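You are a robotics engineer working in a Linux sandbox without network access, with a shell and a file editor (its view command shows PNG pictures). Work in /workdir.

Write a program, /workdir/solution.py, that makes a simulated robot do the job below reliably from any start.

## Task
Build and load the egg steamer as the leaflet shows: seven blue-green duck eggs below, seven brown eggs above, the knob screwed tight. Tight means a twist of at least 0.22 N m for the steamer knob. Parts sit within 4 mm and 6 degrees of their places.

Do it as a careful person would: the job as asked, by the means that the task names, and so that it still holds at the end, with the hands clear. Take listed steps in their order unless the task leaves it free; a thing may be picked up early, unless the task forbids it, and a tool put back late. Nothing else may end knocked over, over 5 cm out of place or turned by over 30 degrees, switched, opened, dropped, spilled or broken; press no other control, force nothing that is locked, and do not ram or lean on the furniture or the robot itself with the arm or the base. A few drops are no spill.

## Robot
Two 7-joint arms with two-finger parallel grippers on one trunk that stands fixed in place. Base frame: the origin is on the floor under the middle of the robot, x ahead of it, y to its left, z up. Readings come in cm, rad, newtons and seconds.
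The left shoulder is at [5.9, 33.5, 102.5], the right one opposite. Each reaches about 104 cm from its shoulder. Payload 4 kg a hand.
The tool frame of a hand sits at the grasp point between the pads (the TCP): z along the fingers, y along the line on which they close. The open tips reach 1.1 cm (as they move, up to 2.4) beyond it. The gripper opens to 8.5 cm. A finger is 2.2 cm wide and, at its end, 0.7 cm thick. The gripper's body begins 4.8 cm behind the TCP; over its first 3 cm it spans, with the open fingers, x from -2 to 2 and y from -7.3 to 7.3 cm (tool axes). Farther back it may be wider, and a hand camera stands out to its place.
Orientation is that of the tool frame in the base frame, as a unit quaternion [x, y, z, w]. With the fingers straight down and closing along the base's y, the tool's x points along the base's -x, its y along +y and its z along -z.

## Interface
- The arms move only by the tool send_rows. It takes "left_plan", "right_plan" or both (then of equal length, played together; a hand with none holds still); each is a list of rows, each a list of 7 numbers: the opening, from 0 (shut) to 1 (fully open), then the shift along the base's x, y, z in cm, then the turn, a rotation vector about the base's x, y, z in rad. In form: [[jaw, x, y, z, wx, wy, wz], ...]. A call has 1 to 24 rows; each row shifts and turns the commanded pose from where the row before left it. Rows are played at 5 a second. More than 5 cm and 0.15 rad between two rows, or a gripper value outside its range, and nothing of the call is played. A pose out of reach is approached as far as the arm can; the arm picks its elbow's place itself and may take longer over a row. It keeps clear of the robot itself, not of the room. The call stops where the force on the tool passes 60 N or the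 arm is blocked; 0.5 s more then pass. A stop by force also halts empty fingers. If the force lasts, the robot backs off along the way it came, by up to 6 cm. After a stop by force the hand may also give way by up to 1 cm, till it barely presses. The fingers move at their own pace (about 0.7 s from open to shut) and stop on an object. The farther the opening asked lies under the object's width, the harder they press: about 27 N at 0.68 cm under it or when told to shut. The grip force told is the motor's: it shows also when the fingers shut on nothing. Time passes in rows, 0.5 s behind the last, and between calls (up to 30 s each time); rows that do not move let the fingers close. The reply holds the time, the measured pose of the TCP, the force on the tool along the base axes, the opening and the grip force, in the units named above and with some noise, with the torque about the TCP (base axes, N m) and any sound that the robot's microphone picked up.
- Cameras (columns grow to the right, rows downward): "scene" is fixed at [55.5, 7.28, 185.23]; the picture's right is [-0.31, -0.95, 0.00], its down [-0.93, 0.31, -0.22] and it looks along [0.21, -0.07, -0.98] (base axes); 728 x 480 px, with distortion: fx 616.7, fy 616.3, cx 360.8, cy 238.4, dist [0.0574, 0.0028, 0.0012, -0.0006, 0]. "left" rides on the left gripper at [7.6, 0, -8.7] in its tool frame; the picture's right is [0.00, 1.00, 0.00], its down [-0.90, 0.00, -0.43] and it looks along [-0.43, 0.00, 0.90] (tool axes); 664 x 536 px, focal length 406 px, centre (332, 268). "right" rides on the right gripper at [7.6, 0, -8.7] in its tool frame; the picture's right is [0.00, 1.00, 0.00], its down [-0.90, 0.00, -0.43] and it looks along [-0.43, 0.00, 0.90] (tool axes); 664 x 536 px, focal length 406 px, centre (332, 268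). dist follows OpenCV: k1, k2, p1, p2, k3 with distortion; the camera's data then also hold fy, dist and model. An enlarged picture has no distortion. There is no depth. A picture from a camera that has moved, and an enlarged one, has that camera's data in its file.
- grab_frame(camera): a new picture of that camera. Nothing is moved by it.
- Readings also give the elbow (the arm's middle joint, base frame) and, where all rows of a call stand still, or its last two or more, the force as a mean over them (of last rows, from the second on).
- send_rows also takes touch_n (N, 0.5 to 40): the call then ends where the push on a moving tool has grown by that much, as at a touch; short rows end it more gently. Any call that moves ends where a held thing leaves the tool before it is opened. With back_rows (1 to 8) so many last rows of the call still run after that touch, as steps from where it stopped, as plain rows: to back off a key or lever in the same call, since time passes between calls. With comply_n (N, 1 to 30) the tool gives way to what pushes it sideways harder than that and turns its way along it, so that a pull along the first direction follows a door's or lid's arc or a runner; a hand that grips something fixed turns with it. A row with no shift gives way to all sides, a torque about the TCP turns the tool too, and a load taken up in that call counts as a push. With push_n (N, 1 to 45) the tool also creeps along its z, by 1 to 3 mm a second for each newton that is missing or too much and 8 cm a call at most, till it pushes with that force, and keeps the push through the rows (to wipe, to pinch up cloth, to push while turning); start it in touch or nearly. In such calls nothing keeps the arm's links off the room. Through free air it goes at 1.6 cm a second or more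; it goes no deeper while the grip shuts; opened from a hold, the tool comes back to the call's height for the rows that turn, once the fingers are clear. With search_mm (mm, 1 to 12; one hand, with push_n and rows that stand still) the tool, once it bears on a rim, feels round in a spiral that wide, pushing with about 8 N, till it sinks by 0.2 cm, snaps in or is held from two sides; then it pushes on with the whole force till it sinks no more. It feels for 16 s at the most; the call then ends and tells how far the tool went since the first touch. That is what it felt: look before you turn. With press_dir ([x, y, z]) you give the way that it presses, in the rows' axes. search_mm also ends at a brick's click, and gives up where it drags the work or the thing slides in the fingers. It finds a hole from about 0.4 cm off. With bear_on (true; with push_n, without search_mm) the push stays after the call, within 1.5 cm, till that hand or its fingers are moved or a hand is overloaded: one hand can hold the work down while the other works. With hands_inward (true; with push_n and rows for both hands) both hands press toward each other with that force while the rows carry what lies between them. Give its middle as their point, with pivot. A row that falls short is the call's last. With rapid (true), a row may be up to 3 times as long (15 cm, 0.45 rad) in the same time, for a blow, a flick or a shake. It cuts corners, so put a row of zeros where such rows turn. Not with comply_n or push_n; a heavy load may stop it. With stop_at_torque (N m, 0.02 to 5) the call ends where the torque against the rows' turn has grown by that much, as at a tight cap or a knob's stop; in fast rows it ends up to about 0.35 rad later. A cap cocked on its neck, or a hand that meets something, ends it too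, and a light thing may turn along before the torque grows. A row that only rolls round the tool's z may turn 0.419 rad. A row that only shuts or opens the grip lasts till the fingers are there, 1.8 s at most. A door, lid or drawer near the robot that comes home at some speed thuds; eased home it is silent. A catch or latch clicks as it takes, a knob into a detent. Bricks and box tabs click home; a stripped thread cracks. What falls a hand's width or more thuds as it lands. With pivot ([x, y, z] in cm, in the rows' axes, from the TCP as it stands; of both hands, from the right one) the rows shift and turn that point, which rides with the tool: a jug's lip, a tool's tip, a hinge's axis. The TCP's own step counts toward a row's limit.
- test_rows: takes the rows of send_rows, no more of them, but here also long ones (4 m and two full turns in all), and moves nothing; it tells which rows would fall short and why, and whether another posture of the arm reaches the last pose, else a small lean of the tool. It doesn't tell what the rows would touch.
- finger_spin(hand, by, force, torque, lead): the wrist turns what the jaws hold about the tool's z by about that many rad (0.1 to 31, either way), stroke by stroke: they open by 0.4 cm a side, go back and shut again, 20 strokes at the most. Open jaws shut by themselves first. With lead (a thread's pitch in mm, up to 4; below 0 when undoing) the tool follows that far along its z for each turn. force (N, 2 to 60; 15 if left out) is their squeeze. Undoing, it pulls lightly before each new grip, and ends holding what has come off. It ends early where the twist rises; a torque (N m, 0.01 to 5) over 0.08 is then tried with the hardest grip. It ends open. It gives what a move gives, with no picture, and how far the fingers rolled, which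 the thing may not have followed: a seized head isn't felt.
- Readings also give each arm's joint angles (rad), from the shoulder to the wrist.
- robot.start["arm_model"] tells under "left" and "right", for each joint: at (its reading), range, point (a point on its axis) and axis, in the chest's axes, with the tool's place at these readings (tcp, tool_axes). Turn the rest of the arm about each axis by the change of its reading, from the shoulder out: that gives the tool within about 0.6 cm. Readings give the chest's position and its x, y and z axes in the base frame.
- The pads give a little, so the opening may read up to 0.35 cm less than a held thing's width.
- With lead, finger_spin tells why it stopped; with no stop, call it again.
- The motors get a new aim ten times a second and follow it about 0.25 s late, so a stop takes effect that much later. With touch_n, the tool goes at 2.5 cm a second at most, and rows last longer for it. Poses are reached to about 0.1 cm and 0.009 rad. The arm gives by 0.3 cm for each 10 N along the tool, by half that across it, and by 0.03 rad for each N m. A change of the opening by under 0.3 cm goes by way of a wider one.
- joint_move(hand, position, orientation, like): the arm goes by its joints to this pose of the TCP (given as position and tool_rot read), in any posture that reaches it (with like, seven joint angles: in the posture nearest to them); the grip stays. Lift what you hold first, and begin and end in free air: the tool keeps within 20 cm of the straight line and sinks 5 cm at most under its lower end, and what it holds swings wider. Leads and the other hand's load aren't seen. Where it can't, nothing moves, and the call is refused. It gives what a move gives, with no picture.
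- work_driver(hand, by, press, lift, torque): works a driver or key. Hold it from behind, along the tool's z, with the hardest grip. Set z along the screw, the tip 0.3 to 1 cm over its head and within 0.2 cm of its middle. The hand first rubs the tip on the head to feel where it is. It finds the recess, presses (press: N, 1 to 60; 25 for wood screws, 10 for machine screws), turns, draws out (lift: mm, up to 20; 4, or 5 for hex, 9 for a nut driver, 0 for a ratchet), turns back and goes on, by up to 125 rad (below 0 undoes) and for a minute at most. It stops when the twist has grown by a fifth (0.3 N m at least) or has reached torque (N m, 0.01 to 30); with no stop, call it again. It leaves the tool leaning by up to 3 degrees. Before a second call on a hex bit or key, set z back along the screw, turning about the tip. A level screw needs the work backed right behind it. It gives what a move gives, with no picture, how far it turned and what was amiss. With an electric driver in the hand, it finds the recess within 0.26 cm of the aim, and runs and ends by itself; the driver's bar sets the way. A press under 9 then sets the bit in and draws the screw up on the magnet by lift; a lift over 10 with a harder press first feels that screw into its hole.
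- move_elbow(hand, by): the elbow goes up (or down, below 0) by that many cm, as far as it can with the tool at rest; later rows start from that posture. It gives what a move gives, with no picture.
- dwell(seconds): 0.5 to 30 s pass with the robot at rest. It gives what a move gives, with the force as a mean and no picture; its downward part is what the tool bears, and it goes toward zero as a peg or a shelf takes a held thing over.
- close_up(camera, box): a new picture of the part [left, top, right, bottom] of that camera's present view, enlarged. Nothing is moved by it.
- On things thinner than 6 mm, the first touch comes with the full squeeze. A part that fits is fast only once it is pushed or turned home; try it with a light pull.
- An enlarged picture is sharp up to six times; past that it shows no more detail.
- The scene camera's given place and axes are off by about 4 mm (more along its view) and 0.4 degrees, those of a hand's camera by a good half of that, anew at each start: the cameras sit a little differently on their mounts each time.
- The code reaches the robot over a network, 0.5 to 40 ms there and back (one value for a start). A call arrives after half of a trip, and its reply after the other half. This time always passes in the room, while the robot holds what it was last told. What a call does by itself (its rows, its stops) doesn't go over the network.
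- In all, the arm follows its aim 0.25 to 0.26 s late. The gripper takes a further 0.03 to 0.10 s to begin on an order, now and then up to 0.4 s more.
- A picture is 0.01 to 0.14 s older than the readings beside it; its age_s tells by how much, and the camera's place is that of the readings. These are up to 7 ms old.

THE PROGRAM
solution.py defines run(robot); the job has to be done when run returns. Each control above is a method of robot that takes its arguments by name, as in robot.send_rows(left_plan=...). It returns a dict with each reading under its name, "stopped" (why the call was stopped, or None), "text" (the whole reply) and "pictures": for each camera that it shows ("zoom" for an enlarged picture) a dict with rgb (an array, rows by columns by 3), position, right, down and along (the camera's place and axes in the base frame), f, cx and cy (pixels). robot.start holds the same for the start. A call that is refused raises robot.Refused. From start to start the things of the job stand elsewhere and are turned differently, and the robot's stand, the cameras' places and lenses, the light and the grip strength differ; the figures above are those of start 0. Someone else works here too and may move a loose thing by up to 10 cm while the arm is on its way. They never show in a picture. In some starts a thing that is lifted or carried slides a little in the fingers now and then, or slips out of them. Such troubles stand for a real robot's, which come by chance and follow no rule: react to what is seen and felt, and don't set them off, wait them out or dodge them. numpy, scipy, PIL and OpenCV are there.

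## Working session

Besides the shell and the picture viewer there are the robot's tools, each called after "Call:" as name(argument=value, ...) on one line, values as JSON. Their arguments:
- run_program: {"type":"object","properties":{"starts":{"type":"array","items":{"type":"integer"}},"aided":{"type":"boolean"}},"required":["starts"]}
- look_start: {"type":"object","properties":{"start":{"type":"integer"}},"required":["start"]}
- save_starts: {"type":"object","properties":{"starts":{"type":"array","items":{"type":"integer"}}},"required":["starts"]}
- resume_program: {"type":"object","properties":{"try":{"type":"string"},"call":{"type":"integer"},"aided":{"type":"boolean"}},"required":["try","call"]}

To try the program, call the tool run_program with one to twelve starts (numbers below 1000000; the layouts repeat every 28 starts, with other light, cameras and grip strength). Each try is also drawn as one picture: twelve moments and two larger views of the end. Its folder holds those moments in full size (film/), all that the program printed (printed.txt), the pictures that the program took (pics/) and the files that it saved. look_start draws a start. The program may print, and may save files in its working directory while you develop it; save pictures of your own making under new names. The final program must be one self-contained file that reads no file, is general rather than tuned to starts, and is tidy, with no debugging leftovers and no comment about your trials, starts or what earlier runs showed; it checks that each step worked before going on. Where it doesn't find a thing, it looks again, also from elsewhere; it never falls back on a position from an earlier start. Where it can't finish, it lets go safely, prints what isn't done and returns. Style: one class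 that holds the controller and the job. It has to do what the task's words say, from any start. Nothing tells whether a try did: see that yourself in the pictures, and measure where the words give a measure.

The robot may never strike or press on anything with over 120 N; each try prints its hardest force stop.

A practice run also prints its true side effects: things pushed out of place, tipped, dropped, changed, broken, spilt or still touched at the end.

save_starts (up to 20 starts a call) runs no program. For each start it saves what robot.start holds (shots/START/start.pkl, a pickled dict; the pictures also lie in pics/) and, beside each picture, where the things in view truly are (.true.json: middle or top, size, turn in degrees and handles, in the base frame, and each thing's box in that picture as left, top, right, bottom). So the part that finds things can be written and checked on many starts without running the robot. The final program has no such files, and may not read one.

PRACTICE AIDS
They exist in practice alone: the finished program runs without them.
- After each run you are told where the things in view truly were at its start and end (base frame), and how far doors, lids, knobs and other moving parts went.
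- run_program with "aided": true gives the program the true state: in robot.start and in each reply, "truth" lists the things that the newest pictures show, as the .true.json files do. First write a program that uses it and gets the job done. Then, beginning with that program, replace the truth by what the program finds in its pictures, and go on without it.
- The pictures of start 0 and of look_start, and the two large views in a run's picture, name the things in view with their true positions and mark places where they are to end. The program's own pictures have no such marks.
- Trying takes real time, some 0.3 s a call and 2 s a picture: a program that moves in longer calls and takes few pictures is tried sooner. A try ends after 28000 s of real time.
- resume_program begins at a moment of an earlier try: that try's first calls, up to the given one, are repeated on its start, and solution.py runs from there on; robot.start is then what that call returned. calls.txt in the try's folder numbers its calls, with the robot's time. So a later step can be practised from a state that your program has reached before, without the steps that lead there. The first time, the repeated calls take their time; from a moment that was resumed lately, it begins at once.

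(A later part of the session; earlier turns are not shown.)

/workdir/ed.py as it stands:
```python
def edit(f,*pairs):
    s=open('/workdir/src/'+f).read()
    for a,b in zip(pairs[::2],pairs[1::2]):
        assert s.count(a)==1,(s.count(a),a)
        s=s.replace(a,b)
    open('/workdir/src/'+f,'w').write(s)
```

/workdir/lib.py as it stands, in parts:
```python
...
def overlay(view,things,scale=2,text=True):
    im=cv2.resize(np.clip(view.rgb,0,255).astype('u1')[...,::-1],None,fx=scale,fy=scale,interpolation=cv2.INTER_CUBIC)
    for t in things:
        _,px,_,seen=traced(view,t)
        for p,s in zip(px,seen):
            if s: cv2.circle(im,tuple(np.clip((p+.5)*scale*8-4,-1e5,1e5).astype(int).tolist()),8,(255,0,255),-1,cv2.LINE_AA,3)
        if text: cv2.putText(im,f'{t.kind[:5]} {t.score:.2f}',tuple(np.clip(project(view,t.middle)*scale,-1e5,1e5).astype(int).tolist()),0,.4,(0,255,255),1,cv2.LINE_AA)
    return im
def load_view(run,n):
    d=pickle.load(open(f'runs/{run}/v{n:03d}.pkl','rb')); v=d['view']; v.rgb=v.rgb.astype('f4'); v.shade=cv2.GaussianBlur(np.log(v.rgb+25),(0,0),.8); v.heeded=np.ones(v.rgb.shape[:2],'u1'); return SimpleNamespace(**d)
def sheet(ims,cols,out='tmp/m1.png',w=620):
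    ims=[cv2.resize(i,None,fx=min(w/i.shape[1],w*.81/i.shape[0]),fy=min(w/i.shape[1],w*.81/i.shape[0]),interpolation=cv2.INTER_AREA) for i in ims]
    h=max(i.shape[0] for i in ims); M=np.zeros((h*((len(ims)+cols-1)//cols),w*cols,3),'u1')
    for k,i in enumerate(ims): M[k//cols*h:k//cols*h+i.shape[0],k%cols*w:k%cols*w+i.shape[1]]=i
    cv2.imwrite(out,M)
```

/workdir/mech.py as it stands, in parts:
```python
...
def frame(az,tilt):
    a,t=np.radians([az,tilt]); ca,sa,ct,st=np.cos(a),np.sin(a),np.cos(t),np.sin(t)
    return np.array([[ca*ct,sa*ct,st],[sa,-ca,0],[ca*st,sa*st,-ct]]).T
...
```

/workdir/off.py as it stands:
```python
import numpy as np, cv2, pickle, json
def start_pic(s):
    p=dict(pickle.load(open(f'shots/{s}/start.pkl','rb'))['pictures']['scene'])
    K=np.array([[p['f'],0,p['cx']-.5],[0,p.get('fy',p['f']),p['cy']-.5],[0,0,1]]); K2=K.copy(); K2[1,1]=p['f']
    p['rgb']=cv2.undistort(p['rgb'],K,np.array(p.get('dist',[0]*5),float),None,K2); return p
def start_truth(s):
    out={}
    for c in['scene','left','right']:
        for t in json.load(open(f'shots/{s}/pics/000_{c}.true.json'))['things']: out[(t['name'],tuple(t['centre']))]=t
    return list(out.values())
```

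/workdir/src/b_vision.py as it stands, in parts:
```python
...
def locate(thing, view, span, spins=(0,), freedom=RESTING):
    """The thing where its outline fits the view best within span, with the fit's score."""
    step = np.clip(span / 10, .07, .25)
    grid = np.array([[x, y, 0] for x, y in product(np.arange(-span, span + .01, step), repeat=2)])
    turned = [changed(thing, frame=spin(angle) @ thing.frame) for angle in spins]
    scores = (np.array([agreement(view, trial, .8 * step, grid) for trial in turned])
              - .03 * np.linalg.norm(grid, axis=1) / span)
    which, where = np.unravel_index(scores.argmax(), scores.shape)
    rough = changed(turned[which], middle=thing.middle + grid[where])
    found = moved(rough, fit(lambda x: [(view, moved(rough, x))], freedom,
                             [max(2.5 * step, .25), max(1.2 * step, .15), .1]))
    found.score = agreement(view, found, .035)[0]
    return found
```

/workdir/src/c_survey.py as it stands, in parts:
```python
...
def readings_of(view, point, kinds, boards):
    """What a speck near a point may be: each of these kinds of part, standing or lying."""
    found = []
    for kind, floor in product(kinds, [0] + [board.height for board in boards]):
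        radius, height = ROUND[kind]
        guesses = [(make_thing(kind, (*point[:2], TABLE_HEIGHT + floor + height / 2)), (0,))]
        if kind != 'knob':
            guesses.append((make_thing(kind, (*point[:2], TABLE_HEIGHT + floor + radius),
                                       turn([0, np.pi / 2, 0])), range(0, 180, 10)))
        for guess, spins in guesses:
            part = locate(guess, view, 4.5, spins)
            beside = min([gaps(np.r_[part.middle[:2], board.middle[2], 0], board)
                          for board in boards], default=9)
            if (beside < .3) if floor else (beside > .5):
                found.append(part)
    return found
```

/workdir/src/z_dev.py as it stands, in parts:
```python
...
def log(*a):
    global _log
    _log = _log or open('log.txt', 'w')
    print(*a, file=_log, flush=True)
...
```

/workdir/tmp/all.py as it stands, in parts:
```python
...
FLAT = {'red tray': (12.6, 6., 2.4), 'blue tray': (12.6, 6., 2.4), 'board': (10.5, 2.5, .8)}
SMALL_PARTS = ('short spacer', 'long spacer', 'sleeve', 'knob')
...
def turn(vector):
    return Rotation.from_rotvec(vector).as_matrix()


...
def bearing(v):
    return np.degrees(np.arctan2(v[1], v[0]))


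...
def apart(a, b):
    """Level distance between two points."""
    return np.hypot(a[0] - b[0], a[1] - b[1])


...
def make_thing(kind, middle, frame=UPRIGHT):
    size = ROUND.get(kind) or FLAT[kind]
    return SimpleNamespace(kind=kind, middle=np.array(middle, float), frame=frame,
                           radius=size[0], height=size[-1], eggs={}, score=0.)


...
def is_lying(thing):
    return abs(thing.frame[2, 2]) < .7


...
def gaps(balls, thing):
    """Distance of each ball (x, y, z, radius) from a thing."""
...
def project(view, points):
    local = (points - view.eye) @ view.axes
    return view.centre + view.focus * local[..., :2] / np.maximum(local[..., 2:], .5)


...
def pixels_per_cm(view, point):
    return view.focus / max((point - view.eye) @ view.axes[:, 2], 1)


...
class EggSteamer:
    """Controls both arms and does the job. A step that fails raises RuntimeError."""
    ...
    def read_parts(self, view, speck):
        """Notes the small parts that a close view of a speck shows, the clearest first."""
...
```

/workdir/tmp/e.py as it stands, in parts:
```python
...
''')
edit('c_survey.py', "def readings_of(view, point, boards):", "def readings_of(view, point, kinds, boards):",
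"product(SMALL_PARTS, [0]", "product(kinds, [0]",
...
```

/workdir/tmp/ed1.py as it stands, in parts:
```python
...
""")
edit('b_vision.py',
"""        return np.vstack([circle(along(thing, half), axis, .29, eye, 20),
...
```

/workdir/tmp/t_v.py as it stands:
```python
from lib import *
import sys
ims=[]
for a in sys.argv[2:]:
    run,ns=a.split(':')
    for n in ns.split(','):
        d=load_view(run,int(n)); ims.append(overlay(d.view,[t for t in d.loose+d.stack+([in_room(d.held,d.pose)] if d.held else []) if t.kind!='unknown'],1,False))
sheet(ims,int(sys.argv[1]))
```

```bash
cd /workdir && for s in 56 57 58 59 61 62 63; do echo "== $s"; sed -n '/^END/,$p' runs/018_start$s/log.txt | grep -i "knob\|sleeve" | sort -u | head -3; grep -B6 "^END" runs/018_start$s/log.txt | head -0; ./lg 018_start$s "tightening" '1,1000p' | grep -B0 -A2 "0.33" | tail -3 | cut -c1-200; done; ls runs/018_start58 | head -20; ls runs/018_start58/film; ./tr 018_start58 6 3 260;  ./tr 018_start63 6 3 260
```

```text
== 56
== 57
== 58
== 59
== 61
== 62
== 63
calls.txt
film
film.png
log.txt
pics
printed.txt
solution.py
state_0_56.pkl
state_10_282.pkl
state_11_310.pkl
state_12_329.pkl
state_13_348.pkl
state_14_367.pkl
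state_15_386.pkl
state_16_405.pkl
state_17_424.pkl
state_18_448.pkl
state_19_468.pkl
state_1_105.pkl
state_1_76.pkl
00_0s.png
01_53s.png
02_99s.png
03_158s.png
04_242s.png
05_336s.png
06_487s.png
07_631s.png
08_751s.png
09_871s.png
10_1020s.png
11_1104s.png
 view 17
 find plate score 0.96 at [84.69 32.17 75. ] d [ 0. 0.01 -0. ] turn [0. 0.01 0. ]
 t=144.9 l n=15 [83.74 32.86 76.81] [-37. 52. -0.] F[-0.9, -0.2, 0.8] T[-0.02, -0.02, -0.02] w4.18 q[-0.6 1.3 -0.7 1.2 -0.5 0.3 1.6] touch_n: 4 
 t=146.5 l n=1 [83.84 32.77 76.81] [-37. 52. -0.] F[-1.0, 0.3, -0.4] T[-0.02, 0.0, 0.01] w2.48 q[-0.6 1.3 -0.7 1.2 -0.5 0.3 1.6] 
 t=148.1 l n=5 [83.9 32.79 79.85] [-37. 52. -0.] F[-0.3, 0.6, -2.3] T[0.04, 0.02, 0.0] w2.44 q[-0.6 1.2 -0.7 1.2 -0.5 0.3 1.6] 
 t=151.1 l n=11 [73.42 18.88 93.16] [-27. 52. -0.] F[-0.3, -2.8, 1.3] T[0.22, 0.05, 0.18] w1.77 q[-0.4 0.8 -0.8 1.8 -0.7 -0.2 1.3] [STOP 8 thing left the tool; the commanded pose is now the measured one]
TROUBLE RuntimeError: the plate is not properly in the fingers last fit plate [84.69 32.17 75. ] 0.96 [do_job, do_step, thread, start_on_rod, go_to_best, travel, move, check_hold]
 t=152.4 l n=1 [73.56 19.39 92.92] [-27. 52. -0.] F[0.3, 0.4, 0.8] T[0.02, -0.01, 0.02] w2.55 q[-0.4 0.8 -0.8 1.8 -0.7 -0.2 1.3] 
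 t=154.2 l n=6 [70.73 20.84 95.45] [-27. 52. -0.] F[-0.6, 0.1, 0.3] T[-0.02, -0.01, 0.01] w2.55 q[-0.5 0.7 -0.8 1.8 -0.7 -0.1 1.3] 
 t=157.7 l n=13 [38.02 43.64 97.81] [-0. -0. 0.] F[0.5, 0.9, -1.2] T[0.01, 0.0, 0.02] w2.55 q[-0. 0.2 0.4 1.9 -0.1 1.1 0.4] 
 view 45
 find plate score 0.94 at [ 91.45 -30.53 75. ] d [-0.01 0.01 0. ] turn [ 0. -0.01 -0.17]
 t=482.2 r n=15 [ 90.38 -30.61 76.79] [ 2. 52. -0.] F[0.5, -0.3, 0.5] T[0.03, -0.03, 0.01] w4.14 q[-0.1 1.2 -0.2 1.2 -0.5 -0.2 0.7] touch_n: 4 
 t=483.8 r n=1 [ 90.33 -30.6 76.94] [ 2. 52. 0.] F[0.2, -0.3, 1.6] T[0.06, -0.01, -0.12] w2.54 q[-0.1 1.2 -0.2 1.2 -0.5 -0.2 0.7] 
 t=485.4 r n=5 [ 90.29 -30.64 79.79] [ 2. 52. 0.] F[-0.2, -0.5, -1.1] T[0.03, 0.0, -0.04] w2.54 q[-0.1 1.1 -0.2 1.2 -0.6 -0.2 0.7] 
 t=488.6 r n=13 [ 72.47 -18.68 89.54] [14. 53. -0.] F[-0.2, 2.9, 1.1] T[-0.16, 0.15, -0.17] w2.05 q[-0.1 0.7 -0.4 1.9 -0.4 -0.4 0.6] [STOP 8 d thing left the tool; the commanded pose is now the measured one]
TROUBLE RuntimeError: the plate is not properly in the fingers last fit plate [ 91.45 -30.53 75. ] 0.94 [do_job, do_step, thread, start_on_rod, go_to_best, travel, move, check_hold]
 t=489.5 r n=1 [ 72.54 -19.09 89.34] [14. 52. -0.] F[-0.4, 0.2, -1.1] T[-0.01, -0.02, 0.04] w2.81 q[-0.1 0.8 -0.4 1.9 -0.4 -0.4 0.6] 
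 t=491.2 r n=6 [ 69.42 -19.87 91.82] [14. 52. -0.] F[-0.4, 0.2, 0.1] T[-0.01, -0.01, 0.01] w2.81 q[-0.2 0.7 -0.5 2. -0.4 -0.4 0.6] 
 t=494.9 r n=13 [ 38.04 -43.38 97.76] [-0. -0. 0.] F[0.2, -0.5, -0.8] T[-0.01, -0.02, 0.01] w2.81 q[ 0.1 0.2 0.5 1.9 -0.1 1.1 0.4] sed: -e expression #1, char 8: extra characters after command
sed: -e expression #1, char 8: extra characters after command
sed: -e expression #1, char 8: extra characters after command
sed: -e expression #1, char 8: extra characters after command
sed: -e expression #1, char 8: extra characters after command
sed: -e expression #1, char 8: extra characters after command
sed: -e expression #1, char 8: extra characters after command
```

```bash
cd /workdir && for s in 56 57 58 59 61 62 63; do echo "== $s"; grep -n "0.33" runs/018_start$s/log.txt | grep stop_at | tail -2 | cut -c1-330;  tail -60 runs/018_start$s/log.txt | grep -i "knob\|sleeve" | sort -u | head -3; done; tail -5 runs/018_start58/log.txt; cat runs/018_start58/printed.txt | head -30; ls runs/018_start58 | grep -v "pkl"
```

```text
== 56
1025:  t=1126.9 send_ l n=24 [84.52  3.05 93.29] [-9. 50. -0.] F[0.0, -0.8, -1.2] T[-0.1, 0.13, -0.09] w3.47 g22.0 q[ 0.6  0.9  0.4  1.2 -0.1  0.2 -0.3] {'stop_at_torque': 0.33} ['stopped in row 7 (left hand): the torque grew by the amount asked; the commanded pose is now the measured one']
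== 57
972:  t=1067.9 send_ r n=24 [75.16  2.68 93.21] [43. 50. -0.] F[-1.1, 2.7, 1.2] T[-0.21, -0.11, 0.08] w3.48 g42.8 q[ 0.1  0.9 -0.5  1.4  0.2  0.1  0.3] {'stop_at_torque': 0.33} ['stopped in row 5 (right hand): the torque grew by the amount asked; the commanded pose is now the measured one']
== 58
992:  t=1063.0 send_ l n=4 [82.23  5.85 93.34] [-40.  50.  -0.] F[-1.0, 3.6, -0.6] T[-0.18, 0.17, 0.06] w3.57 g29.8 q[-0.1  1.  -0.7  1.2  0.3  0.3  0.4] {'stop_at_torque': 0.33} 
1009:  t=1096.7 send_ l n=24 [82.13  5.5  93.3 ] [-4. 50. -0.] F[0.0, 0.0, -0.1] T[0.02, -0.02, -0.17] w3.55 g30.2 q[ 0.7  0.9  0.5  1.3 -0.1  0.2 -0.4] {'stop_at_torque': 0.33} ['stopped in row 5 (left hand): the torque grew by the amount asked; the commanded pose is now the measured one']
== 59
933:  t=1041.0 send_ l n=24 [82.    1.73 93.09] [-10.  50.  -1.] F[0.4, -0.4, -0.1] T[0.05, 0.06, -0.18] w3.49 g42.7 q[ 0.7  0.9  0.4  1.3 -0.1  0.2 -0.2] {'stop_at_torque': 0.33} ['stopped in row 7 (left hand): the torque grew by the amount asked; the commanded pose is now the measured one']
== 61
947:  t=971.1 send_ l n=17 [80.33  6.6  93.38] [-75.  50.   0.] F[-2.4, 4.6, 0.0] T[0.05, 0.05, -0.01] w3.53 g12.9 q[-0.2  1.3 -1.2  0.7  0.4  1.   1.1] {'stop_at_torque': 0.13} 
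971:  t=1033.4 send_ l n=24 [79.94  6.33 93.27] [-30.  50.  -0.] F[0.6, -0.3, -0.4] T[-0.07, -0.04, -0.11] w3.53 g25.8 q[ 0.1  0.8 -0.4  1.4  0.4  0.1 -0. ] {'stop_at_torque': 0.33} ['stopped in row 21 (left hand): the torque grew by the amount asked; the commanded pose is now the measured one']
== 62
1191:  t=1227.0 send_ l n=24 [79.36  5.14 93.28] [-16.  50.  -0.] F[-0.2, -0.4, 1.1] T[0.04, -0.07, -0.05] w3.52 g37.9 q[ 0.5  0.8  0.2  1.4  0.2  0.1 -0.4] {'stop_at_torque': 0.33} ['stopped in row 11 (left hand): the torque grew by the amount asked; the commanded pose is now the measured one']
== 63
993:  t=1099.9 send_ l n=24 [74.55 -3.52 93.08] [-30.  50.  -0.] F[-0.9, -0.2, 0.3] T[-0.02, 0.11, -0.27] w3.57 g33.4 q[ 0.4  0.8 -0.1  1.5 -0.1  0.   0.2] {'stop_at_torque': 0.33} ['stopped in row 16 (left hand): the torque grew by the amount asked; the commanded pose is now the measured one']
    T hen egg [85.8, -0.6, 85.8] yaw -48.0 tilt 90
    T hen egg [89.4, 4.1, 85.9] yaw -80.0 tilt 90
    T hen egg [87.9, 9.9, 85.8] yaw 31.0 tilt 90
    T hen egg [79.9, -0.7, 85.8] yaw -111.0 tilt 89
    T hen egg [82.5, 12.3, 85.8] yaw 112.0 tilt 90
Setback: the plate is not properly in the fingers.
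The steamer is built.
calls.txt
film
film.png
log.txt
pics
printed.txt
solution.py
```

```bash
cd /workdir && grep -A45 "^TROUBLE" runs/018_start58/log.txt | grep "plate\|foot" | head -12; echo; grep -A45 "^TROUBLE" runs/018_start63/log.txt | grep "plate\|foot" | head -12; ./py tmp/t_v.py 2 018_start58:18 018_start63:46
```

```text
TROUBLE RuntimeError: the plate is not properly in the fingers last fit plate [84.69 32.17 75.  ] 0.96 ['do_job', 'do_step', 'thread', 'start_on_rod', 'go_to_best', 'travel', 'move', 'check_hold']
    T steamer foot [82.8, 5.4, 83.1] yaw -84.0 tilt 0
    T egg plate [82.6, 29.6, 75.0] yaw -102.0 tilt 0
    S foot [82.68  5.69 74.7 ] yaw 0 lean 0.0 score 0.85
    S plate [82.57 29.54 75.  ] yaw 13 lean 0.0 score 0.97
    S plate [100.28 -21.93  75.  ] yaw -13 lean 0.0 score 0.92

TROUBLE RuntimeError: the plate is not properly in the fingers last fit plate [ 91.45 -30.53  75.  ] 0.94 ['do_job', 'do_step', 'thread', 'start_on_rod', 'go_to_best', 'travel', 'move', 'check_hold']
    T steamer foot [75.0, -3.8, 83.1] yaw -89.0 tilt 0
    T egg plate [75.0, -3.8, 78.0] yaw -78.0 tilt 0
    S foot [74.95 -3.71 74.7 ] yaw -0 lean 0.0 score 0.83
    S plate [74.95 -3.71 78.  ] yaw -116 lean 1.5 score 0.00
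    S plate [ 85.91 -27.21  75.  ] yaw -1 lean 0.0 score 0.96
```

```bash
cd /workdir && for s in 58 61 63; do echo "== $s"; grep -B14 -A3 "stop_at_torque': 0.33} \['stop" runs/018_start$s/log.txt | sed "s/send_ //; s/'stopped in row \([0-9]*\)[^]]*/STOP \1/; s/  */ /g; s/[{}']//g; s/ q\[[^]]*\]//" | cut -c1-170; done
```

```text
== 58
 t=1068.1 l n=12 [82.25 5.14 93.27] [30. 50. 0.] F[0.6, 0.4, -0.2] T[0.04, 0.01, 0.02] w4.5 g0.0 
 t=1069.0 l n=1 [82.18 5.11 93.33] [30. 50. 1.] F[-0.6, 0.0, -1.0] T[0.06, 0.0, -0.01] w3.53 g14.7 
 t=1072.7 l n=15 [82.51 6.02 93.29] [-70. 50. 0.] F[0.8, 2.0, 1.8] T[0.05, 0.07, -0.01] w3.53 g14.1 stop_at_torque: 0.13 
 t=1074.2 l n=1 [82.46 5.79 93.38] [-70. 50. 0.] F[-0.1, -0.7, -0.1] T[-0.02, -0.01, 0.0] w4.36 g0.0 
 t=1077.8 l n=15 [82.19 5.16 93.24] [30. 50. -0.] F[0.2, 1.0, 0.3] T[0.04, 0.02, 0.01] w4.36 g0.0 
 t=1078.8 l n=1 [82.09 5.1 93.24] [30. 50. -0.] F[-0.1, 0.6, 0.4] T[0.0, 0.03, 0.0] w3.53 g16.6 
 t=1082.5 l n=15 [82.48 6.07 93.21] [-70. 50. 0.] F[0.7, 2.5, 0.5] T[0.18, -0.16, 0.05] w3.53 g17.5 stop_at_torque: 0.13 
 t=1083.4 l n=1 [82.43 5.86 93.32] [-70. 50. -0.] F[-0.1, -0.5, 0.1] T[0.04, -0.01, -0.02] w4.44 g0.1 
 t=1087.1 l n=15 [82.1 5.14 93.23] [30. 50. 0.] F[0.3, -0.5, 0.2] T[-0.01, -0.02, 0.03] w4.44 g0.0 
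 t=1088.2 l n=1 [82.09 5.09 93.24] [30. 50. 0.] F[-0.2, 0.0, 1.2] T[-0.02, -0.03, -0.04] w3.56 g17.6 
 t=1090.7 l n=15 [82.01 5.75 93.22] [-24. 50. 0.] F[0.0, 1.1, -0.2] T[-0.03, -0.03, -0.14] w3.5 g13.8 stop_at_torque: 0.13 [STOP 8]
 t=1091.6 l n=1 [82. 5.72 93.24] [-24. 50. 0.] F[0.1, 0.9, -0.4] T[0.01, 0.01, 0.03] w4.5 g0.1 
 t=1093.4 l n=6 [82.12 5.42 93.34] [ 1. 50. -0.] F[0.3, 0.1, 0.4] T[-0.02, 0.02, -0.05] w4.5 g0.0 
 t=1094.3 l n=1 [82.1 5.44 93.31] [ 1. 50. -0.] F[0.4, 0.3, -0.8] T[0.07, 0.04, -0.02] w3.55 g29.7 
 t=1096.7 l n=24 [82.13 5.5 93.3 ] [-4. 50. -0.] F[0.0, 0.0, -0.1] T[0.02, -0.02, -0.17] w3.55 g30.2 stop_at_torque: 0.33 [STOP 5]
 t=1097.7 l n=1 [82.13 5.49 93.3 ] [-4. 50. -0.] F[-0.1, 0.1, -0.2] T[0.0, -0.02, 0.06] w4.93 g0.0 
 t=1099.4 l n=6 [77.57 5.94 98.64] [-4. 50. -0.] F[0.6, -0.3, -0.2] T[0.01, 0.01, -0.02] w4.93 g0.1 
 t=1099.4 grab_frame scene
== 61
 t=997.4 l n=17 [79.95 5.48 93.29] [35. 50. -0.] F[-0.7, -0.2, -0.1] T[0.0, 0.03, 0.0] w4.44 g0.1 
 t=999.0 l n=1 [79.89 5.56 93.33] [35. 50. -0.] F[-2.7, 2.0, 1.0] T[-0.08, -0.07, 0.01] w3.54 g13.9 
 t=1003.1 l n=17 [80.34 6.62 93.21] [-75. 50. 0.] F[-3.3, 6.2, -0.1] T[0.08, -0.02, -0.01] w3.5 g12.8 stop_at_torque: 0.13 
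 t=1004.5 l n=1 [80.34 6.62 93.23] [-75. 50. 0.] F[0.4, -0.5, 0.2] T[0.0, 0.05, 0.0] w4.51 g0.1 
 t=1008.7 l n=17 [79.99 5.45 93.37] [35. 50. -0.] F[0.9, -0.4, -0.2] T[0.0, 0.04, 0.03] w4.51 g0.0 
 t=1009.6 l n=1 [79.97 5.6 93.3 ] [35. 50. 0.] F[-2.2, 1.8, -0.3] T[0.03, 0.01, 0.03] w3.51 g12.1 
 t=1013.7 l n=17 [80.36 6.57 93.23] [-75. 50. -0.] F[-3.4, 4.7, -0.7] T[0.12, -0.05, 0.0] w3.51 g12.1 stop_at_torque: 0.13 
 t=1015.0 l n=1 [80.36 6.57 93.26] [-75. 50. 0.] F[0.0, 0.5, -0.1] T[0.03, -0.01, 0.01] w4.41 g0.0 
 t=1019.1 l n=17 [79.96 5.49 93.22] [35. 50. -0.] F[-0.1, 0.4, 0.2] T[-0.04, 0.0, 0.01] w4.41 g0.1 
 t=1020.1 l n=1 [79.91 5.57 93.25] [35. 50. 0.] F[-2.1, 1.1, 0.3] T[-0.04, -0.04, 0.09] w3.54 g13.9 
 t=1022.5 l n=17 [80.15 6.14 93.15] [-22. 50. 1.] F[2.5, -1.5, 0.1] T[0.05, -0.06, -0.11] w3.54 g12.8 stop_at_torque: 0.13 [STOP 10]
 t=1023.5 l n=1 [80.03 6.11 93.17] [-21. 50. 1.] F[0.6, -0.3, 0.2] T[0.02, 0.0, 0.02] w4.4 g0.0 
 t=1025.2 l n=6 [79.77 6.09 93.3 ] [ 0. 50. -0.] F[0.3, 0.0, 0.3] T[0.02, 0.04, -0.02] w4.4 g0.1 
 t=1026.7 l n=1 [79.74 5.99 93.29] [ 1. 50. -0.] F[-0.7, -3.0, 0.8] T[0.14, 0.0, 0.01] w3.53 g27.1 
 t=1033.4 l n=24 [79.94 6.33 93.27] [-30. 50. -0.] F[0.6, -0.3, -0.4] T[-0.07, -0.04, -0.11] w3.53 g25.8 stop_at_torque: 0.33 [STOP 21]
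 t=1034.3 l n=1 [79.92 6.31 93.25] [-29. 50. -0.] F[0.0, 0.4, 0.9] T[0.02, 0.03, 0.0] w4.97 g0.1 
 t=1036.1 l n=6 [75.95 8.65 98.68] [-29. 50. -0.] F[-0.6, -0.8, 0.2] T[0.01, 0.03, -0.01] w4.97 g0.0 
 t=1036.1 grab_frame scene
== 63
 t=1066.8 l n=17 [74.79 -3.99 92.98] [26. 50. 0.] F[0.9, 0.6, 0.0] T[0.02, -0.01, 0.01] w4.4 g0.1 
 t=1067.8 l n=1 [74.64 -3.99 93.06] [27. 50. 0.] F[-5.2, 2.7, 1.3] T[0.01, -0.01, -0.03] w3.56 g19.5 
 t=1071.9 l n=17 [75.02 -3.55 93.01] [-84. 50. 0.] F[-3.4, -1.0, 0.4] T[0.1, -0.02, 0.03] w3.47 g17.3 stop_at_torque: 0.13 
 t=1072.8 l n=1 [75.17 -3.35 93.09] [-83. 50. 0.] F[0.7, -0.2, 0.5] T[0.01, 0.04, 0.0] w4.45 g0.1 
 t=1077.0 l n=17 [74.76 -4.07 92.97] [27. 50. 0.] F[0.2, -1.4, -0.7] T[-0.03, -0.04, 0.01] w4.45 g0.1 
 t=1077.9 l n=1 [74.71 -3.96 92.99] [27. 50. 0.] F[-2.3, 2.8, 0.4] T[-0.01, 0.02, -0.01] w3.53 g19.6 
 t=1082.0 l n=17 [75. -3.45 92.96] [-84. 50. 0.] F[-3.8, 0.0, 0.1] T[0.03, -0.04, 0.02] w3.53 g19.8 stop_at_torque: 0.13 
 t=1082.9 l n=1 [75.19 -3.39 93.02] [-84. 50. 0.] F[1.1, -1.9, 0.5] T[0.0, -0.02, 0.02] w4.47 g0.0 
 t=1087.0 l n=17 [74.75 -4.07 92.97] [26. 50. 0.] F[-0.2, 0.1, 0.8] T[-0.01, -0.01, -0.02] w4.47 g0.1 
 t=1088.2 l n=1 [74.71 -3.99 92.98] [26. 50. 0.] F[-1.3, 1.8, 0.3] T[0.01, 0.0, 0.0] w3.59 g19.5 
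 t=1090.5 l n=17 [74.8 -3.72 92.94] [-26. 51. 0.] F[0.2, 0.2, 0.8] T[-0.07, 0.04, -0.2] w3.51 g19.0 stop_at_torque: 0.13 [STOP 9]
 t=1091.6 l n=1 [74.79 -3.74 92.94] [-25. 51. 1.] F[0.1, 0.2, 0.3] T[-0.01, 0.01, -0.02] w4.47 g0.1 
 t=1093.9 l n=5 [74.53 -3.43 93.04] [-8. 50. -0.] F[0.5, 0.6, 0.3] T[0.0, 0.0, -0.01] w4.47 g0.0 
 t=1095.0 l n=1 [74.39 -3.72 93.1 ] [-8. 50. -0.] F[-1.6, -1.8, 0.9] T[0.06, 0.01, -0.17] w3.57 g33.3 
 t=1099.9 l n=24 [74.55 -3.52 93.08] [-30. 50. -0.] F[-0.9, -0.2, 0.3] T[-0.02, 0.11, -0.27] w3.57 g33.4 stop_at_torque: 0.33 [STOP 16]
 t=1100.9 l n=1 [74.54 -3.54 93.08] [-29. 50. -0.] F[-0.1, 0.3, 0.2] T[-0.05, -0.02, 0.0] w4.97 g0.1 
 t=1102.6 l n=6 [70.57 -1.16 98.51] [-30. 50. 0.] F[0.6, -0.1, -0.3] T[0.0, 0.0, -0.02] w4.97 g0.2 
 t=1102.6 grab_frame scene
```

View /workdir/tmp/m1.png

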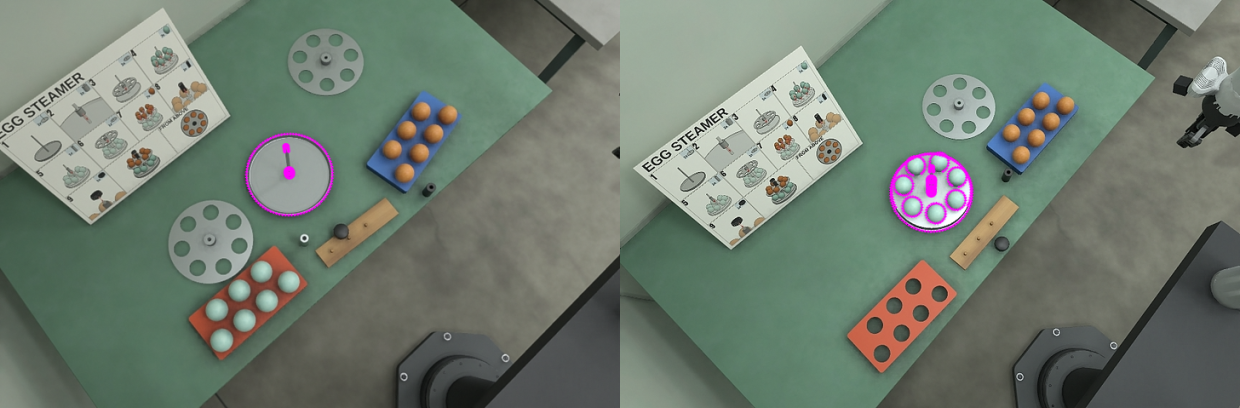

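```bash
cd /workdir && grep -n -B1 "speck" runs/018_start67/log.txt | grep -v "^--" | cut -c1-200 | head -40; cat > tmp/t_l.py <<'E'
from lib import *
ims=[]
for run,n in (('018_start67',12),('018_start67',17),('016_start11',12)):
    d=load_view(run,n); tr=[t for t in start_truth(11) if 'short' in t['name']][0]; print(tr)
    c=project(d.view,np.array(tr['centre'])).astype(int); print(c,d.view.size,pixels_per_cm(d.view,np.array(tr['centre'])))
    ims.append(np.clip(d.view.rgb,0,255).astype('u1')[...,::-1])
sheet(ims,3,w=520)
E
./py tmp/t_l.py
```

```text
108-  view 10
109:    speck [54.   -4.25 77.15] [('knob', 0.0, 75.1, 0.77), ('short spacer', 90.0, 74.9, 0.33), ('sleeve', 90.0, 75.9, 0.31), ('short spacer', 0.0, 75.1, 0.24)]
110:    speck [54.   -4.25 77.15] [('sleeve', 90.0, 75.1, 0.42), ('sleeve', 90.0, 75.9, 0.31), ('short spacer', 90.0, 74.9, 0.23), ('sleeve', 0.0, 76.2, 0.15)]
114-  view 11
115:    speck [63.5  -5.5  77.15] [('long spacer', 0.0, 76.7, 0.84), ('sleeve', 0.0, 76.2, 0.54), ('short spacer', 90.0, 74.9, 0.41), ('sleeve', 90.0, 75.1, 0.39)]
116:    speck [63.5  -5.5  77.15] [('sleeve', 90.0, 75.1, 0.15), ('sleeve', 0.0, 77.0, 0.04), ('short spacer', 90.0, 74.9, 0.01), ('short spacer', 0.0, 75.1, 0.0)]
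120-  view 12
121:    speck [62.5   6.75 77.15] [('sleeve', 90.0, 75.1, 0.29), ('short spacer', 0.0, 75.1, 0.22), ('sleeve', 0.0, 76.2, 0.11), ('short spacer', 90.0, 74.9, 0.11)]
125-  view 13
126:    speck [52.75  1.   77.15] [('sleeve', 0.0, 76.2, 0.93), ('short spacer', 90.0, 74.9, 0.63), ('sleeve', 90.0, 75.1, 0.47), ('short spacer', 0.0, 75.1, 0.39)]
127:    speck [52.75  1.   77.15] [('short spacer', 0.0, 75.9, 0.1), ('short spacer', 90.0, 74.9, 0.01)]
135-  view 15
136:    speck [99.75 48.75 77.15] [('short spacer', 0.0, 75.1, 0.23), ('short spacer', 90.0, 74.9, 0.16)]
140-  view 16
141:    speck [99.5  46.   77.15] [('short spacer', 90.0, 74.9, 0.21), ('short spacer', 0.0, 75.1, 0.13)]
144-  view 17
145:    speck [62.25  7.   77.15] [('short spacer', 0.0, 75.1, 0.23), ('short spacer', 90.0, 74.9, 0.13)]
149-  view 18
150:    speck [99.5  44.   77.15] [('short spacer', 90.0, 74.9, 0.26), ('short spacer', 0.0, 75.1, 0.16)]
153-  view 19
154:    speck [99.25 42.   77.15] [('short spacer', 0.0, 75.1, 0.18), ('short spacer', 90.0, 74.9, 0.16)]
182-  view 21
183:    speck [54.   -4.5  77.15] [('knob', 0.0, 75.1, 0.74), ('short spacer', 90.0, 74.9, 0.31), ('sleeve', 90.0, 75.9, 0.31), ('short spacer', 0.0, 75.1, 0.24)]
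184:    speck [54.   -4.5  77.15] [('sleeve', 90.0, 75.1, 0.42), ('long spacer', 90.0, 74.9, 0.32), ('sleeve', 90.0, 75.9, 0.31), ('short spacer', 90.0, 74.9, 0.27)]
188-  view 22
189:    speck [63.5  -5.5  77.15] [('long spacer', 0.0, 76.7, 0.84), ('sleeve', 0.0, 76.2, 0.54), ('short spacer', 90.0, 74.9, 0.43), ('short spacer', 0.0, 75.1, 0.37)]
190:    speck [63.5  -5.5  77.15] [('sleeve', 90.0, 75.1, 0.14), ('sleeve', 0.0, 77.0, 0.04), ('short spacer', 90.0, 74.9, 0.01), ('short spacer', 0.0, 75.1, 0.0)]
194-  view 23
195:    speck [62.5   6.75 77.15] [('sleeve', 90.0, 75.9, 0.28), ('sleeve', 90.0, 75.1, 0.27), ('short spacer', 0.0, 75.1, 0.25), ('short spacer', 90.0, 74.9, 0.11)]
199-  view 24
200:    speck [52.75  1.   77.15] [('sleeve', 0.0, 76.2, 0.93), ('short spacer', 90.0, 74.9, 0.63), ('sleeve', 90.0, 75.1, 0.46), ('short spacer', 0.0, 75.1, 0.34)]
201:    speck [52.75  1.   77.15] [('short spacer', 0.0, 75.9, 0.11), ('short spacer', 90.0, 74.9, 0.06)]
209-  view 26
210:    speck [99.25 42.   77.15] [('short spacer', 0.0, 75.1, 0.18), ('short spacer', 90.0, 74.9, 0.16)]
214-  view 27
215:    speck [99.75 48.75 77.15] [('short spacer', 0.0, 75.1, 0.23), ('short spacer', 90.0, 74.9, 0.13)]
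219-  view 28
220:    speck [99.5  44.5  77.15] [('short spacer', 90.0, 74.9, 0.22), ('short spacer', 0.0, 75.1, 0.18)]
224-  view 29
225:    speck [99.5  46.75 77.15] [('short spacer', 90.0, 74.9, 0.27), ('short spacer', 0.0, 75.1, 0.24)]
{'name': 'short spacer', 'centre': [62.5, 6.8, 74.9], 'size': [1.9, 1.9, 2.2], 'yaw': -89.0, 'tilt': 90, 'foot_top_z': [73.6, 76.1], 'box': [636, 305, 664, 333]}
[318 321] [664 536] 43.85029529008089
{'name': 'short spacer', 'centre': [62.5, 6.8, 74.9], 'size': [1.9, 1.9, 2.2], 'yaw': -89.0, 'tilt': 90, 'foot_top_z': [73.6, 76.1], 'box': [636, 305, 664, 333]}
[329 315] [664 536] 43.59222709795467
{'name': 'short spacer', 'centre': [62.5, 6.8, 74.9], 'size': [1.9, 1.9, 2.2], 'yaw': -89.0, 'tilt': 90, 'foot_top_z': [73.6, 76.1], 'box': [636, 305, 664, 333]}
[345 330] [664 536] 44.805495302338784
```

View /workdir/tmp/m1.png

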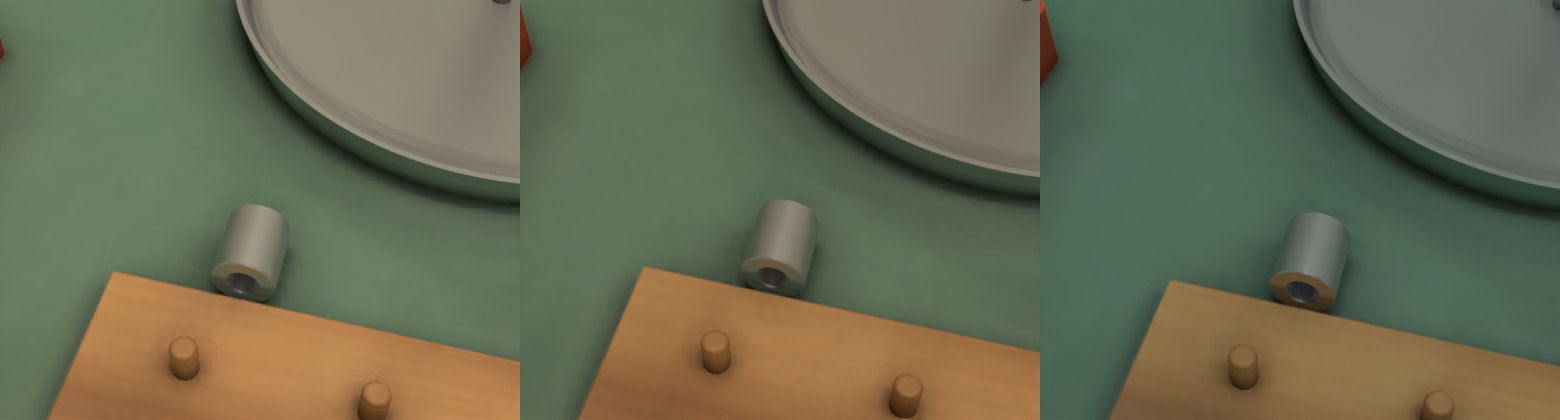

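```bash
cd /workdir && nproc && free -g | head -2 && cat off.py && cat > tmp/t_rp.py <<'E'
import os; os.environ['OMP_NUM_THREADS']='1'; os.environ['OPENBLAS_NUM_THREADS']='1'
from lib import *
import lib,re,sys
from multiprocessing import Pool
cv2.setNumThreads(1)
cases=[]
for run in sorted(os.listdir('runs')):
    if run<'014' or not os.path.exists(f'runs/{run}/log.txt') or (len(sys.argv)>1 and not re.search(sys.argv[1],run)): continue
    L=open(f'runs/{run}/log.txt').read().split('\n'); k=0
    for i,l in enumerate(L):
        if l.startswith('STEP') or l.startswith('TROUBLE'): break
        if l.startswith('    speck') and L[i-1].startswith('  view') and k<8:
            k+=1; cases.append((run,int(L[i-1].split()[-1]),np.array([float(x) for x in re.search(r'\[(.*?)\]',l).group(1).split()])))
def one(c):
    run,n,p=c; d=load_view(run,n); tr=start_truth(int(run.split('start')[1])%28)
    job=EggSteamer.__new__(EggSteamer); job.loose=[t for t in d.loose if t.kind not in SMALL_PARTS]; job.stack=d.stack; job.held=None; job.tight=False
    speck=make_thing('unknown',(*p[:2],77.15)); rs=[]; _r=lib.readings_of
    def err(t): return min([np.linalg.norm(np.array(q['centre'])-t.middle) for q in tr if t.kind.split()[0] in q['name'] and (q['tilt']>45)==is_lying(t)],default=99)
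    def ro(*a):
        r=_r(*a); rs.extend((len(job.loose),t.kind,is_lying(t),t.score,err(t),apart(t.middle,speck.middle)) for t in r); return r
    lib.readings_of=ro; t0=time.time(); n0=len(job.loose); job.read_parts(d.view,speck); lib.readings_of=_r
    near=[q['name'] for q in tr if any(k.split()[0] in q['name'] for k in SMALL_PARTS) and apart(q['centre'],p)<2.4]
    got=[(t.kind,is_lying(t),t.score,err(t)) for t in job.loose if t.kind in SMALL_PARTS]
    last=[r for r in rs if r[0]==len(job.loose)]
    return run,n,near,got,max(last,key=lambda r:r[3],default=None),time.time()-t0
if __name__=='__main__':
    R=Pool().map(one,cases); print(len(R),'time',np.mean([r[-1] for r in R]))
    S={}
    for run,n,near,got,left,t in R:
        for k,ly,s,e in got:
            if e>.5: print('WRONG',run,n,k,ly,round(s,2),round(e,2))
            else: S.setdefault((k,ly),[]).append((s,e))
        for name in near:
            if not any(k.split()[0] in name and e<.5 for k,_,_,e in got): print('MISSED',run,n,name,left)
        if left and left[3]>.4 and left[4]>.5: print(' false left',run,n,left[1:3],np.round(left[3:],2))
    for k,v in S.items(): v=np.array(v); print(k,len(v),'score min/med',v[:,0].min().round(2),np.median(v[:,0]).round(2),'err max',v[:,1].max().round(2))
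E
time ./py tmp/t_rp.py
```

```text
2
               total        used        free      shared  buff/cache   available
Mem:               3           0           3           0           0           3
import numpy as np, cv2, pickle, json
def start_pic(s):
    p=dict(pickle.load(open(f'shots/{s}/start.pkl','rb'))['pictures']['scene'])
    K=np.array([[p['f'],0,p['cx']-.5],[0,p.get('fy',p['f']),p['cy']-.5],[0,0,1]]); K2=K.copy(); K2[1,1]=p['f']
    p['rgb']=cv2.undistort(p['rgb'],K,np.array(p.get('dist',[0]*5),float),None,K2); return p
def start_truth(s):
    out={}
    for c in['scene','left','right']:
        for t in json.load(open(f'shots/{s}/pics/000_{c}.true.json'))['things']: out[(t['name'],tuple(t['centre']))]=t
    return list(out.values())
85 time 4.505271367465748
WRONG 014_start4 10 knob False 0.79 99
 false left 014_start4 12 ('knob', np.False_) [ 0.62 99.    4.86]
WRONG 014_start4 13 sleeve False 0.93 99
WRONG 015_start0 10 knob False 0.75 99
WRONG 015_start0 13 sleeve False 0.9 99
WRONG 015_start1 10 knob False 0.75 99
WRONG 015_start1 11 sleeve True 0.86 99
 false left 015_start1 12 ('sleeve', np.True_) [ 0.63 99.    2.53]
WRONG 015_start11 10 knob False 0.76 99
WRONG 015_start11 11 sleeve False 0.92 99
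 false left 015_start11 12 ('sleeve', np.True_) [ 0.43 99.    4.06]
WRONG 015_start4 10 knob False 0.81 99
 false left 015_start4 11 ('long spacer', np.True_) [ 0.43 13.01  3.95]
 false left 015_start4 12 ('knob', np.False_) [ 0.69 99.    4.74]
WRONG 015_start4 13 sleeve False 0.96 99
WRONG 016_start0 10 knob False 0.74 99
WRONG 016_start0 13 sleeve False 0.9 99
WRONG 016_start1 10 knob False 0.74 99
WRONG 016_start1 11 sleeve True 0.85 99
WRONG 016_start11 10 knob False 0.74 99
WRONG 016_start11 11 sleeve False 0.91 99
WRONG 016_start4 10 knob False 0.82 99
 false left 016_start4 11 ('sleeve', np.True_) [ 0.45 99.    2.76]
WRONG 016_start4 12 knob False 0.72 99
WRONG 016_start4 13 sleeve False 0.95 99
WRONG 017_start29 10 knob False 0.71 99
WRONG 017_start29 11 sleeve True 0.91 99
WRONG 017_start31 10 sleeve False 0.9 99
WRONG 017_start31 11 knob False 0.81 99
 false left 017_start31 12 ('sleeve', np.True_) [ 0.51 99.    3.92]
 false left 017_start31 13 ('sleeve', np.True_) [ 0.43 99.    4.85]
WRONG 017_start33 10 knob False 0.85 99
 false left 017_start33 10 ('sleeve', np.False_) [ 0.56 99.    4.78]
WRONG 017_start33 11 knob False 0.79 99
WRONG 017_start33 12 sleeve False 0.94 99
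WRONG 018_start56 10 knob False 0.81 99
WRONG 018_start56 11 sleeve False 0.92 99
 false left 018_start56 13 ('sleeve', np.True_) [ 0.41 99.    2.51]
WRONG 018_start57 10 sleeve True 0.85 99
WRONG 018_start57 11 knob False 0.81 99
WRONG 018_start58 10 knob False 0.86 99
WRONG 018_start58 13 sleeve False 0.9 99
WRONG 018_start59 11 knob False 0.79 99
WRONG 018_start59 12 sleeve False 0.91 99
WRONG 018_start61 10 knob False 0.87 99
WRONG 018_start61 11 sleeve False 0.94 99
WRONG 018_start62 10 knob False 0.71 99
WRONG 018_start62 11 sleeve False 0.93 99
WRONG 018_start63 10 sleeve False 0.88 99
WRONG 018_start63 11 knob False 0.81 99
 false left 018_start63 12 ('sleeve', np.True_) [ 0.54 99.    3.98]
 false left 018_start63 13 ('sleeve', np.True_) [ 0.56 99.    2.79]
WRONG 018_start67 10 knob False 0.77 99
 false left 018_start67 10 ('sleeve', np.True_) [ 0.42 99.    2.6 ]
MISSED 018_start67 12 short spacer (25, 'long spacer', np.True_, np.float64(0.32637510420283167), 99, np.float64(1.6024334672906317))
WRONG 018_start67 13 sleeve False 0.93 99
 false left 018_start67 13 ('knob', np.False_) [ 0.44 99.    4.87]
MISSED 018_start67 17 short spacer (27, 'long spacer', np.True_, np.float64(0.33861324239600843), 99, np.float64(1.921590240357804))
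('short spacer', np.False_) 18 score min/med 0.78 0.82 err max 0.23
('long spacer', np.True_) 3 score min/med 0.67 0.73 err max 0.2
('long spacer', np.False_) 21 score min/med 0.68 0.81 err max 0.22
('short spacer', np.True_) 3 score min/med 0.55 0.57 err max 0.12
real	3m20.290s
user	5m49.718s
sys	0m30.489s
```

```bash
cd /workdir && cat ed.py | head -20; ./py - <<'E'
from ed import edit
edit('b_vision.py',"step = np.clip(span / 10, .07, .25)","step = np.clip(span / 10, .07, .25 if thing.radius > 2 else .11)")
edit('c_survey.py',"range(0, 180, 10)))","range(0, 180, 9)))","part = locate(guess, view, 4.5, spins)\n            beside = min([gaps(np.r_[part.middle[:2], board.middle[2], 0], board)\n                          for board in boards], default=9)\n            if (beside < .3) if floor else (beside > .5):\n                found.append(part)",
"""part = locate(guess, view, 3, spins)
            if (beside(part.middle) < .3) if floor else (beside(part.middle) > .5):
                found.append(part)""",
"""    found = []
    for kind, floor in product(kinds, [0] + [board.height for board in boards]):
""","""    def beside(place):
        return min([gaps(np.r_[place[:2], board.middle[2], 0], board) for board in boards], default=9)

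    found = []
    for kind, floor in product(kinds, [0] + [FLAT['board'][2]] * int(beside(point) < 2.5)):
""")
E
sed -i "s/if e>.5: print('WRONG'/if e==99 and k in ('knob','sleeve'): S.setdefault((k,ly),[]).append((s,0))\n            elif e>.5: print('WRONG'/" tmp/t_rp.py; time ./py tmp/t_rp.py
```

```text
def edit(f,*pairs):
    s=open('/workdir/src/'+f).read()
    for a,b in zip(pairs[::2],pairs[1::2]):
        assert s.count(a)==1,(s.count(a),a)
        s=s.replace(a,b)
    open('/workdir/src/'+f,'w').write(s)
85 time 4.515990383484784
WRONG 014_start4 12 long spacer True 0.56 1.08
MISSED 014_start4 12 long spacer (31, 'sleeve', np.True_, np.float64(0.3903141486438763), 99, np.float64(2.694639759352299))
 false left 015_start0 12 ('sleeve', np.True_) [ 0.42 99.    3.06]
 false left 015_start1 12 ('sleeve', np.True_) [ 0.63 99.    2.54]
 false left 015_start11 10 ('sleeve', np.True_) [ 0.43 99.    2.5 ]
 false left 015_start11 12 ('long spacer', np.True_) [ 0.48 99.    2.66]
 false left 015_start11 15 ('long spacer', np.True_) [ 0.41 99.    2.08]
 false left 015_start11 16 ('long spacer', np.True_) [ 0.47 99.    2.84]
 false left 015_start11 17 ('long spacer', np.True_) [ 0.41 99.    2.91]
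 false left 015_start4 11 ('sleeve', np.True_) [ 0.42 99.    2.85]
 false left 016_start11 10 ('long spacer', np.True_) [ 0.47 99.    2.47]
 false left 016_start4 11 ('long spacer', np.True_) [ 0.43 12.93  3.78]
 false left 017_start33 11 ('short spacer', np.True_) [ 0.47 99.    2.81]
 false left 018_start61 10 ('short spacer', np.True_) [ 0.41 99.    3.99]
 false left 018_start63 11 ('sleeve', np.True_) [ 0.45 99.    1.38]
 false left 018_start63 13 ('sleeve', np.True_) [ 0.56 99.    2.94]
 false left 018_start67 10 ('long spacer', np.True_) [ 0.45 99.    2.2 ]
MISSED 018_start67 12 short spacer (25, 'short spacer', np.True_, np.float64(0.43539544429661386), np.float64(0.18922712528864363), np.float64(0.13850637143513272))
 false left 018_start67 15 ('long spacer', np.True_) [ 0.42 99.    1.96]
 false left 018_start67 18 ('sleeve', np.True_) [ 0.49 99.    3.64]
('knob', np.False_) 20 score min/med 0.59 0.78 err max 0.0
('short spacer', np.False_) 16 score min/med 0.78 0.81 err max 0.23
('sleeve', np.False_) 16 score min/med 0.88 0.92 err max 0.0
('long spacer', np.False_) 19 score min/med 0.68 0.82 err max 0.2
('sleeve', np.True_) 4 score min/med 0.85 0.85 err max 0.0
('short spacer', np.True_) 4 score min/med 0.5 0.59 err max 0.12
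('long spacer', np.True_) 2 score min/med 0.72 0.73 err max 0.17
real	3m22.518s
user	6m8.527s
sys	0m13.703s
```

```bash
cd /workdir && cat > tmp/t_l.py <<'E'
from lib import *
ims=[]
for run,n,name in (('014_start4',12,'long'),('015_start4',12,'long'),('018_start67',12,'short')):
    d=load_view(run,n); tr=[t for t in start_truth(int(run.split('start')[1])%28) if name in t['name']][0]; print(tr['centre'],tr['yaw'],[l for l in open(f'runs/{run}/log.txt').read().split(f'  view {n}\n')[1].split('\n')[:1]][0][:40])
    g=make_thing(name+' spacer',(*tr['centre'][:2],74.94),turn([0,np.pi/2,0]))
    a=locate(g,d.view,.3,range(0,180,2)); print(a.middle,a.score,bearing(a.frame[:,2]))
    c=project(d.view,a.middle).astype(int)
    ims.append(overlay(d.view,[a],1,False)[max(c[1]-150,0):c[1]+150,max(c[0]-180,0):c[0]+180])
    t=np.log(cv2.GaussianBlur(d.view.rgb,(0,0),1.2)+6); ch=np.clip(128+400*(t[...,1]-t[...,0]-.15),0,255).astype('u1')
    ims.append(cv2.cvtColor(ch,cv2.COLOR_GRAY2BGR)[max(c[1]-150,0):c[1]+150,max(c[0]-180,0):c[0]+180])
sheet(ims[::2]+ims[1::2],3,w=450)
E
./py tmp/t_l.py
```

```text
[53.1, 15.9, 74.9] -88.0     speck [54.25 15.75 76.  ] [('long sp
[52.9  15.9  74.94] 0.6728929542893884 2.659164666617463
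[53.1, 15.9, 74.9] -88.0     speck [53.   15.75 76.  ] [('long sp
[53.03 15.88 74.94] 0.7420166367042924 2.512263625747928
[62.5, 6.8, 74.9] -89.0     speck [62.5   6.75 77.15] [('sleeve'
[62.44  6.72 74.94] 0.4977948709668927 -178.94454286485544
```

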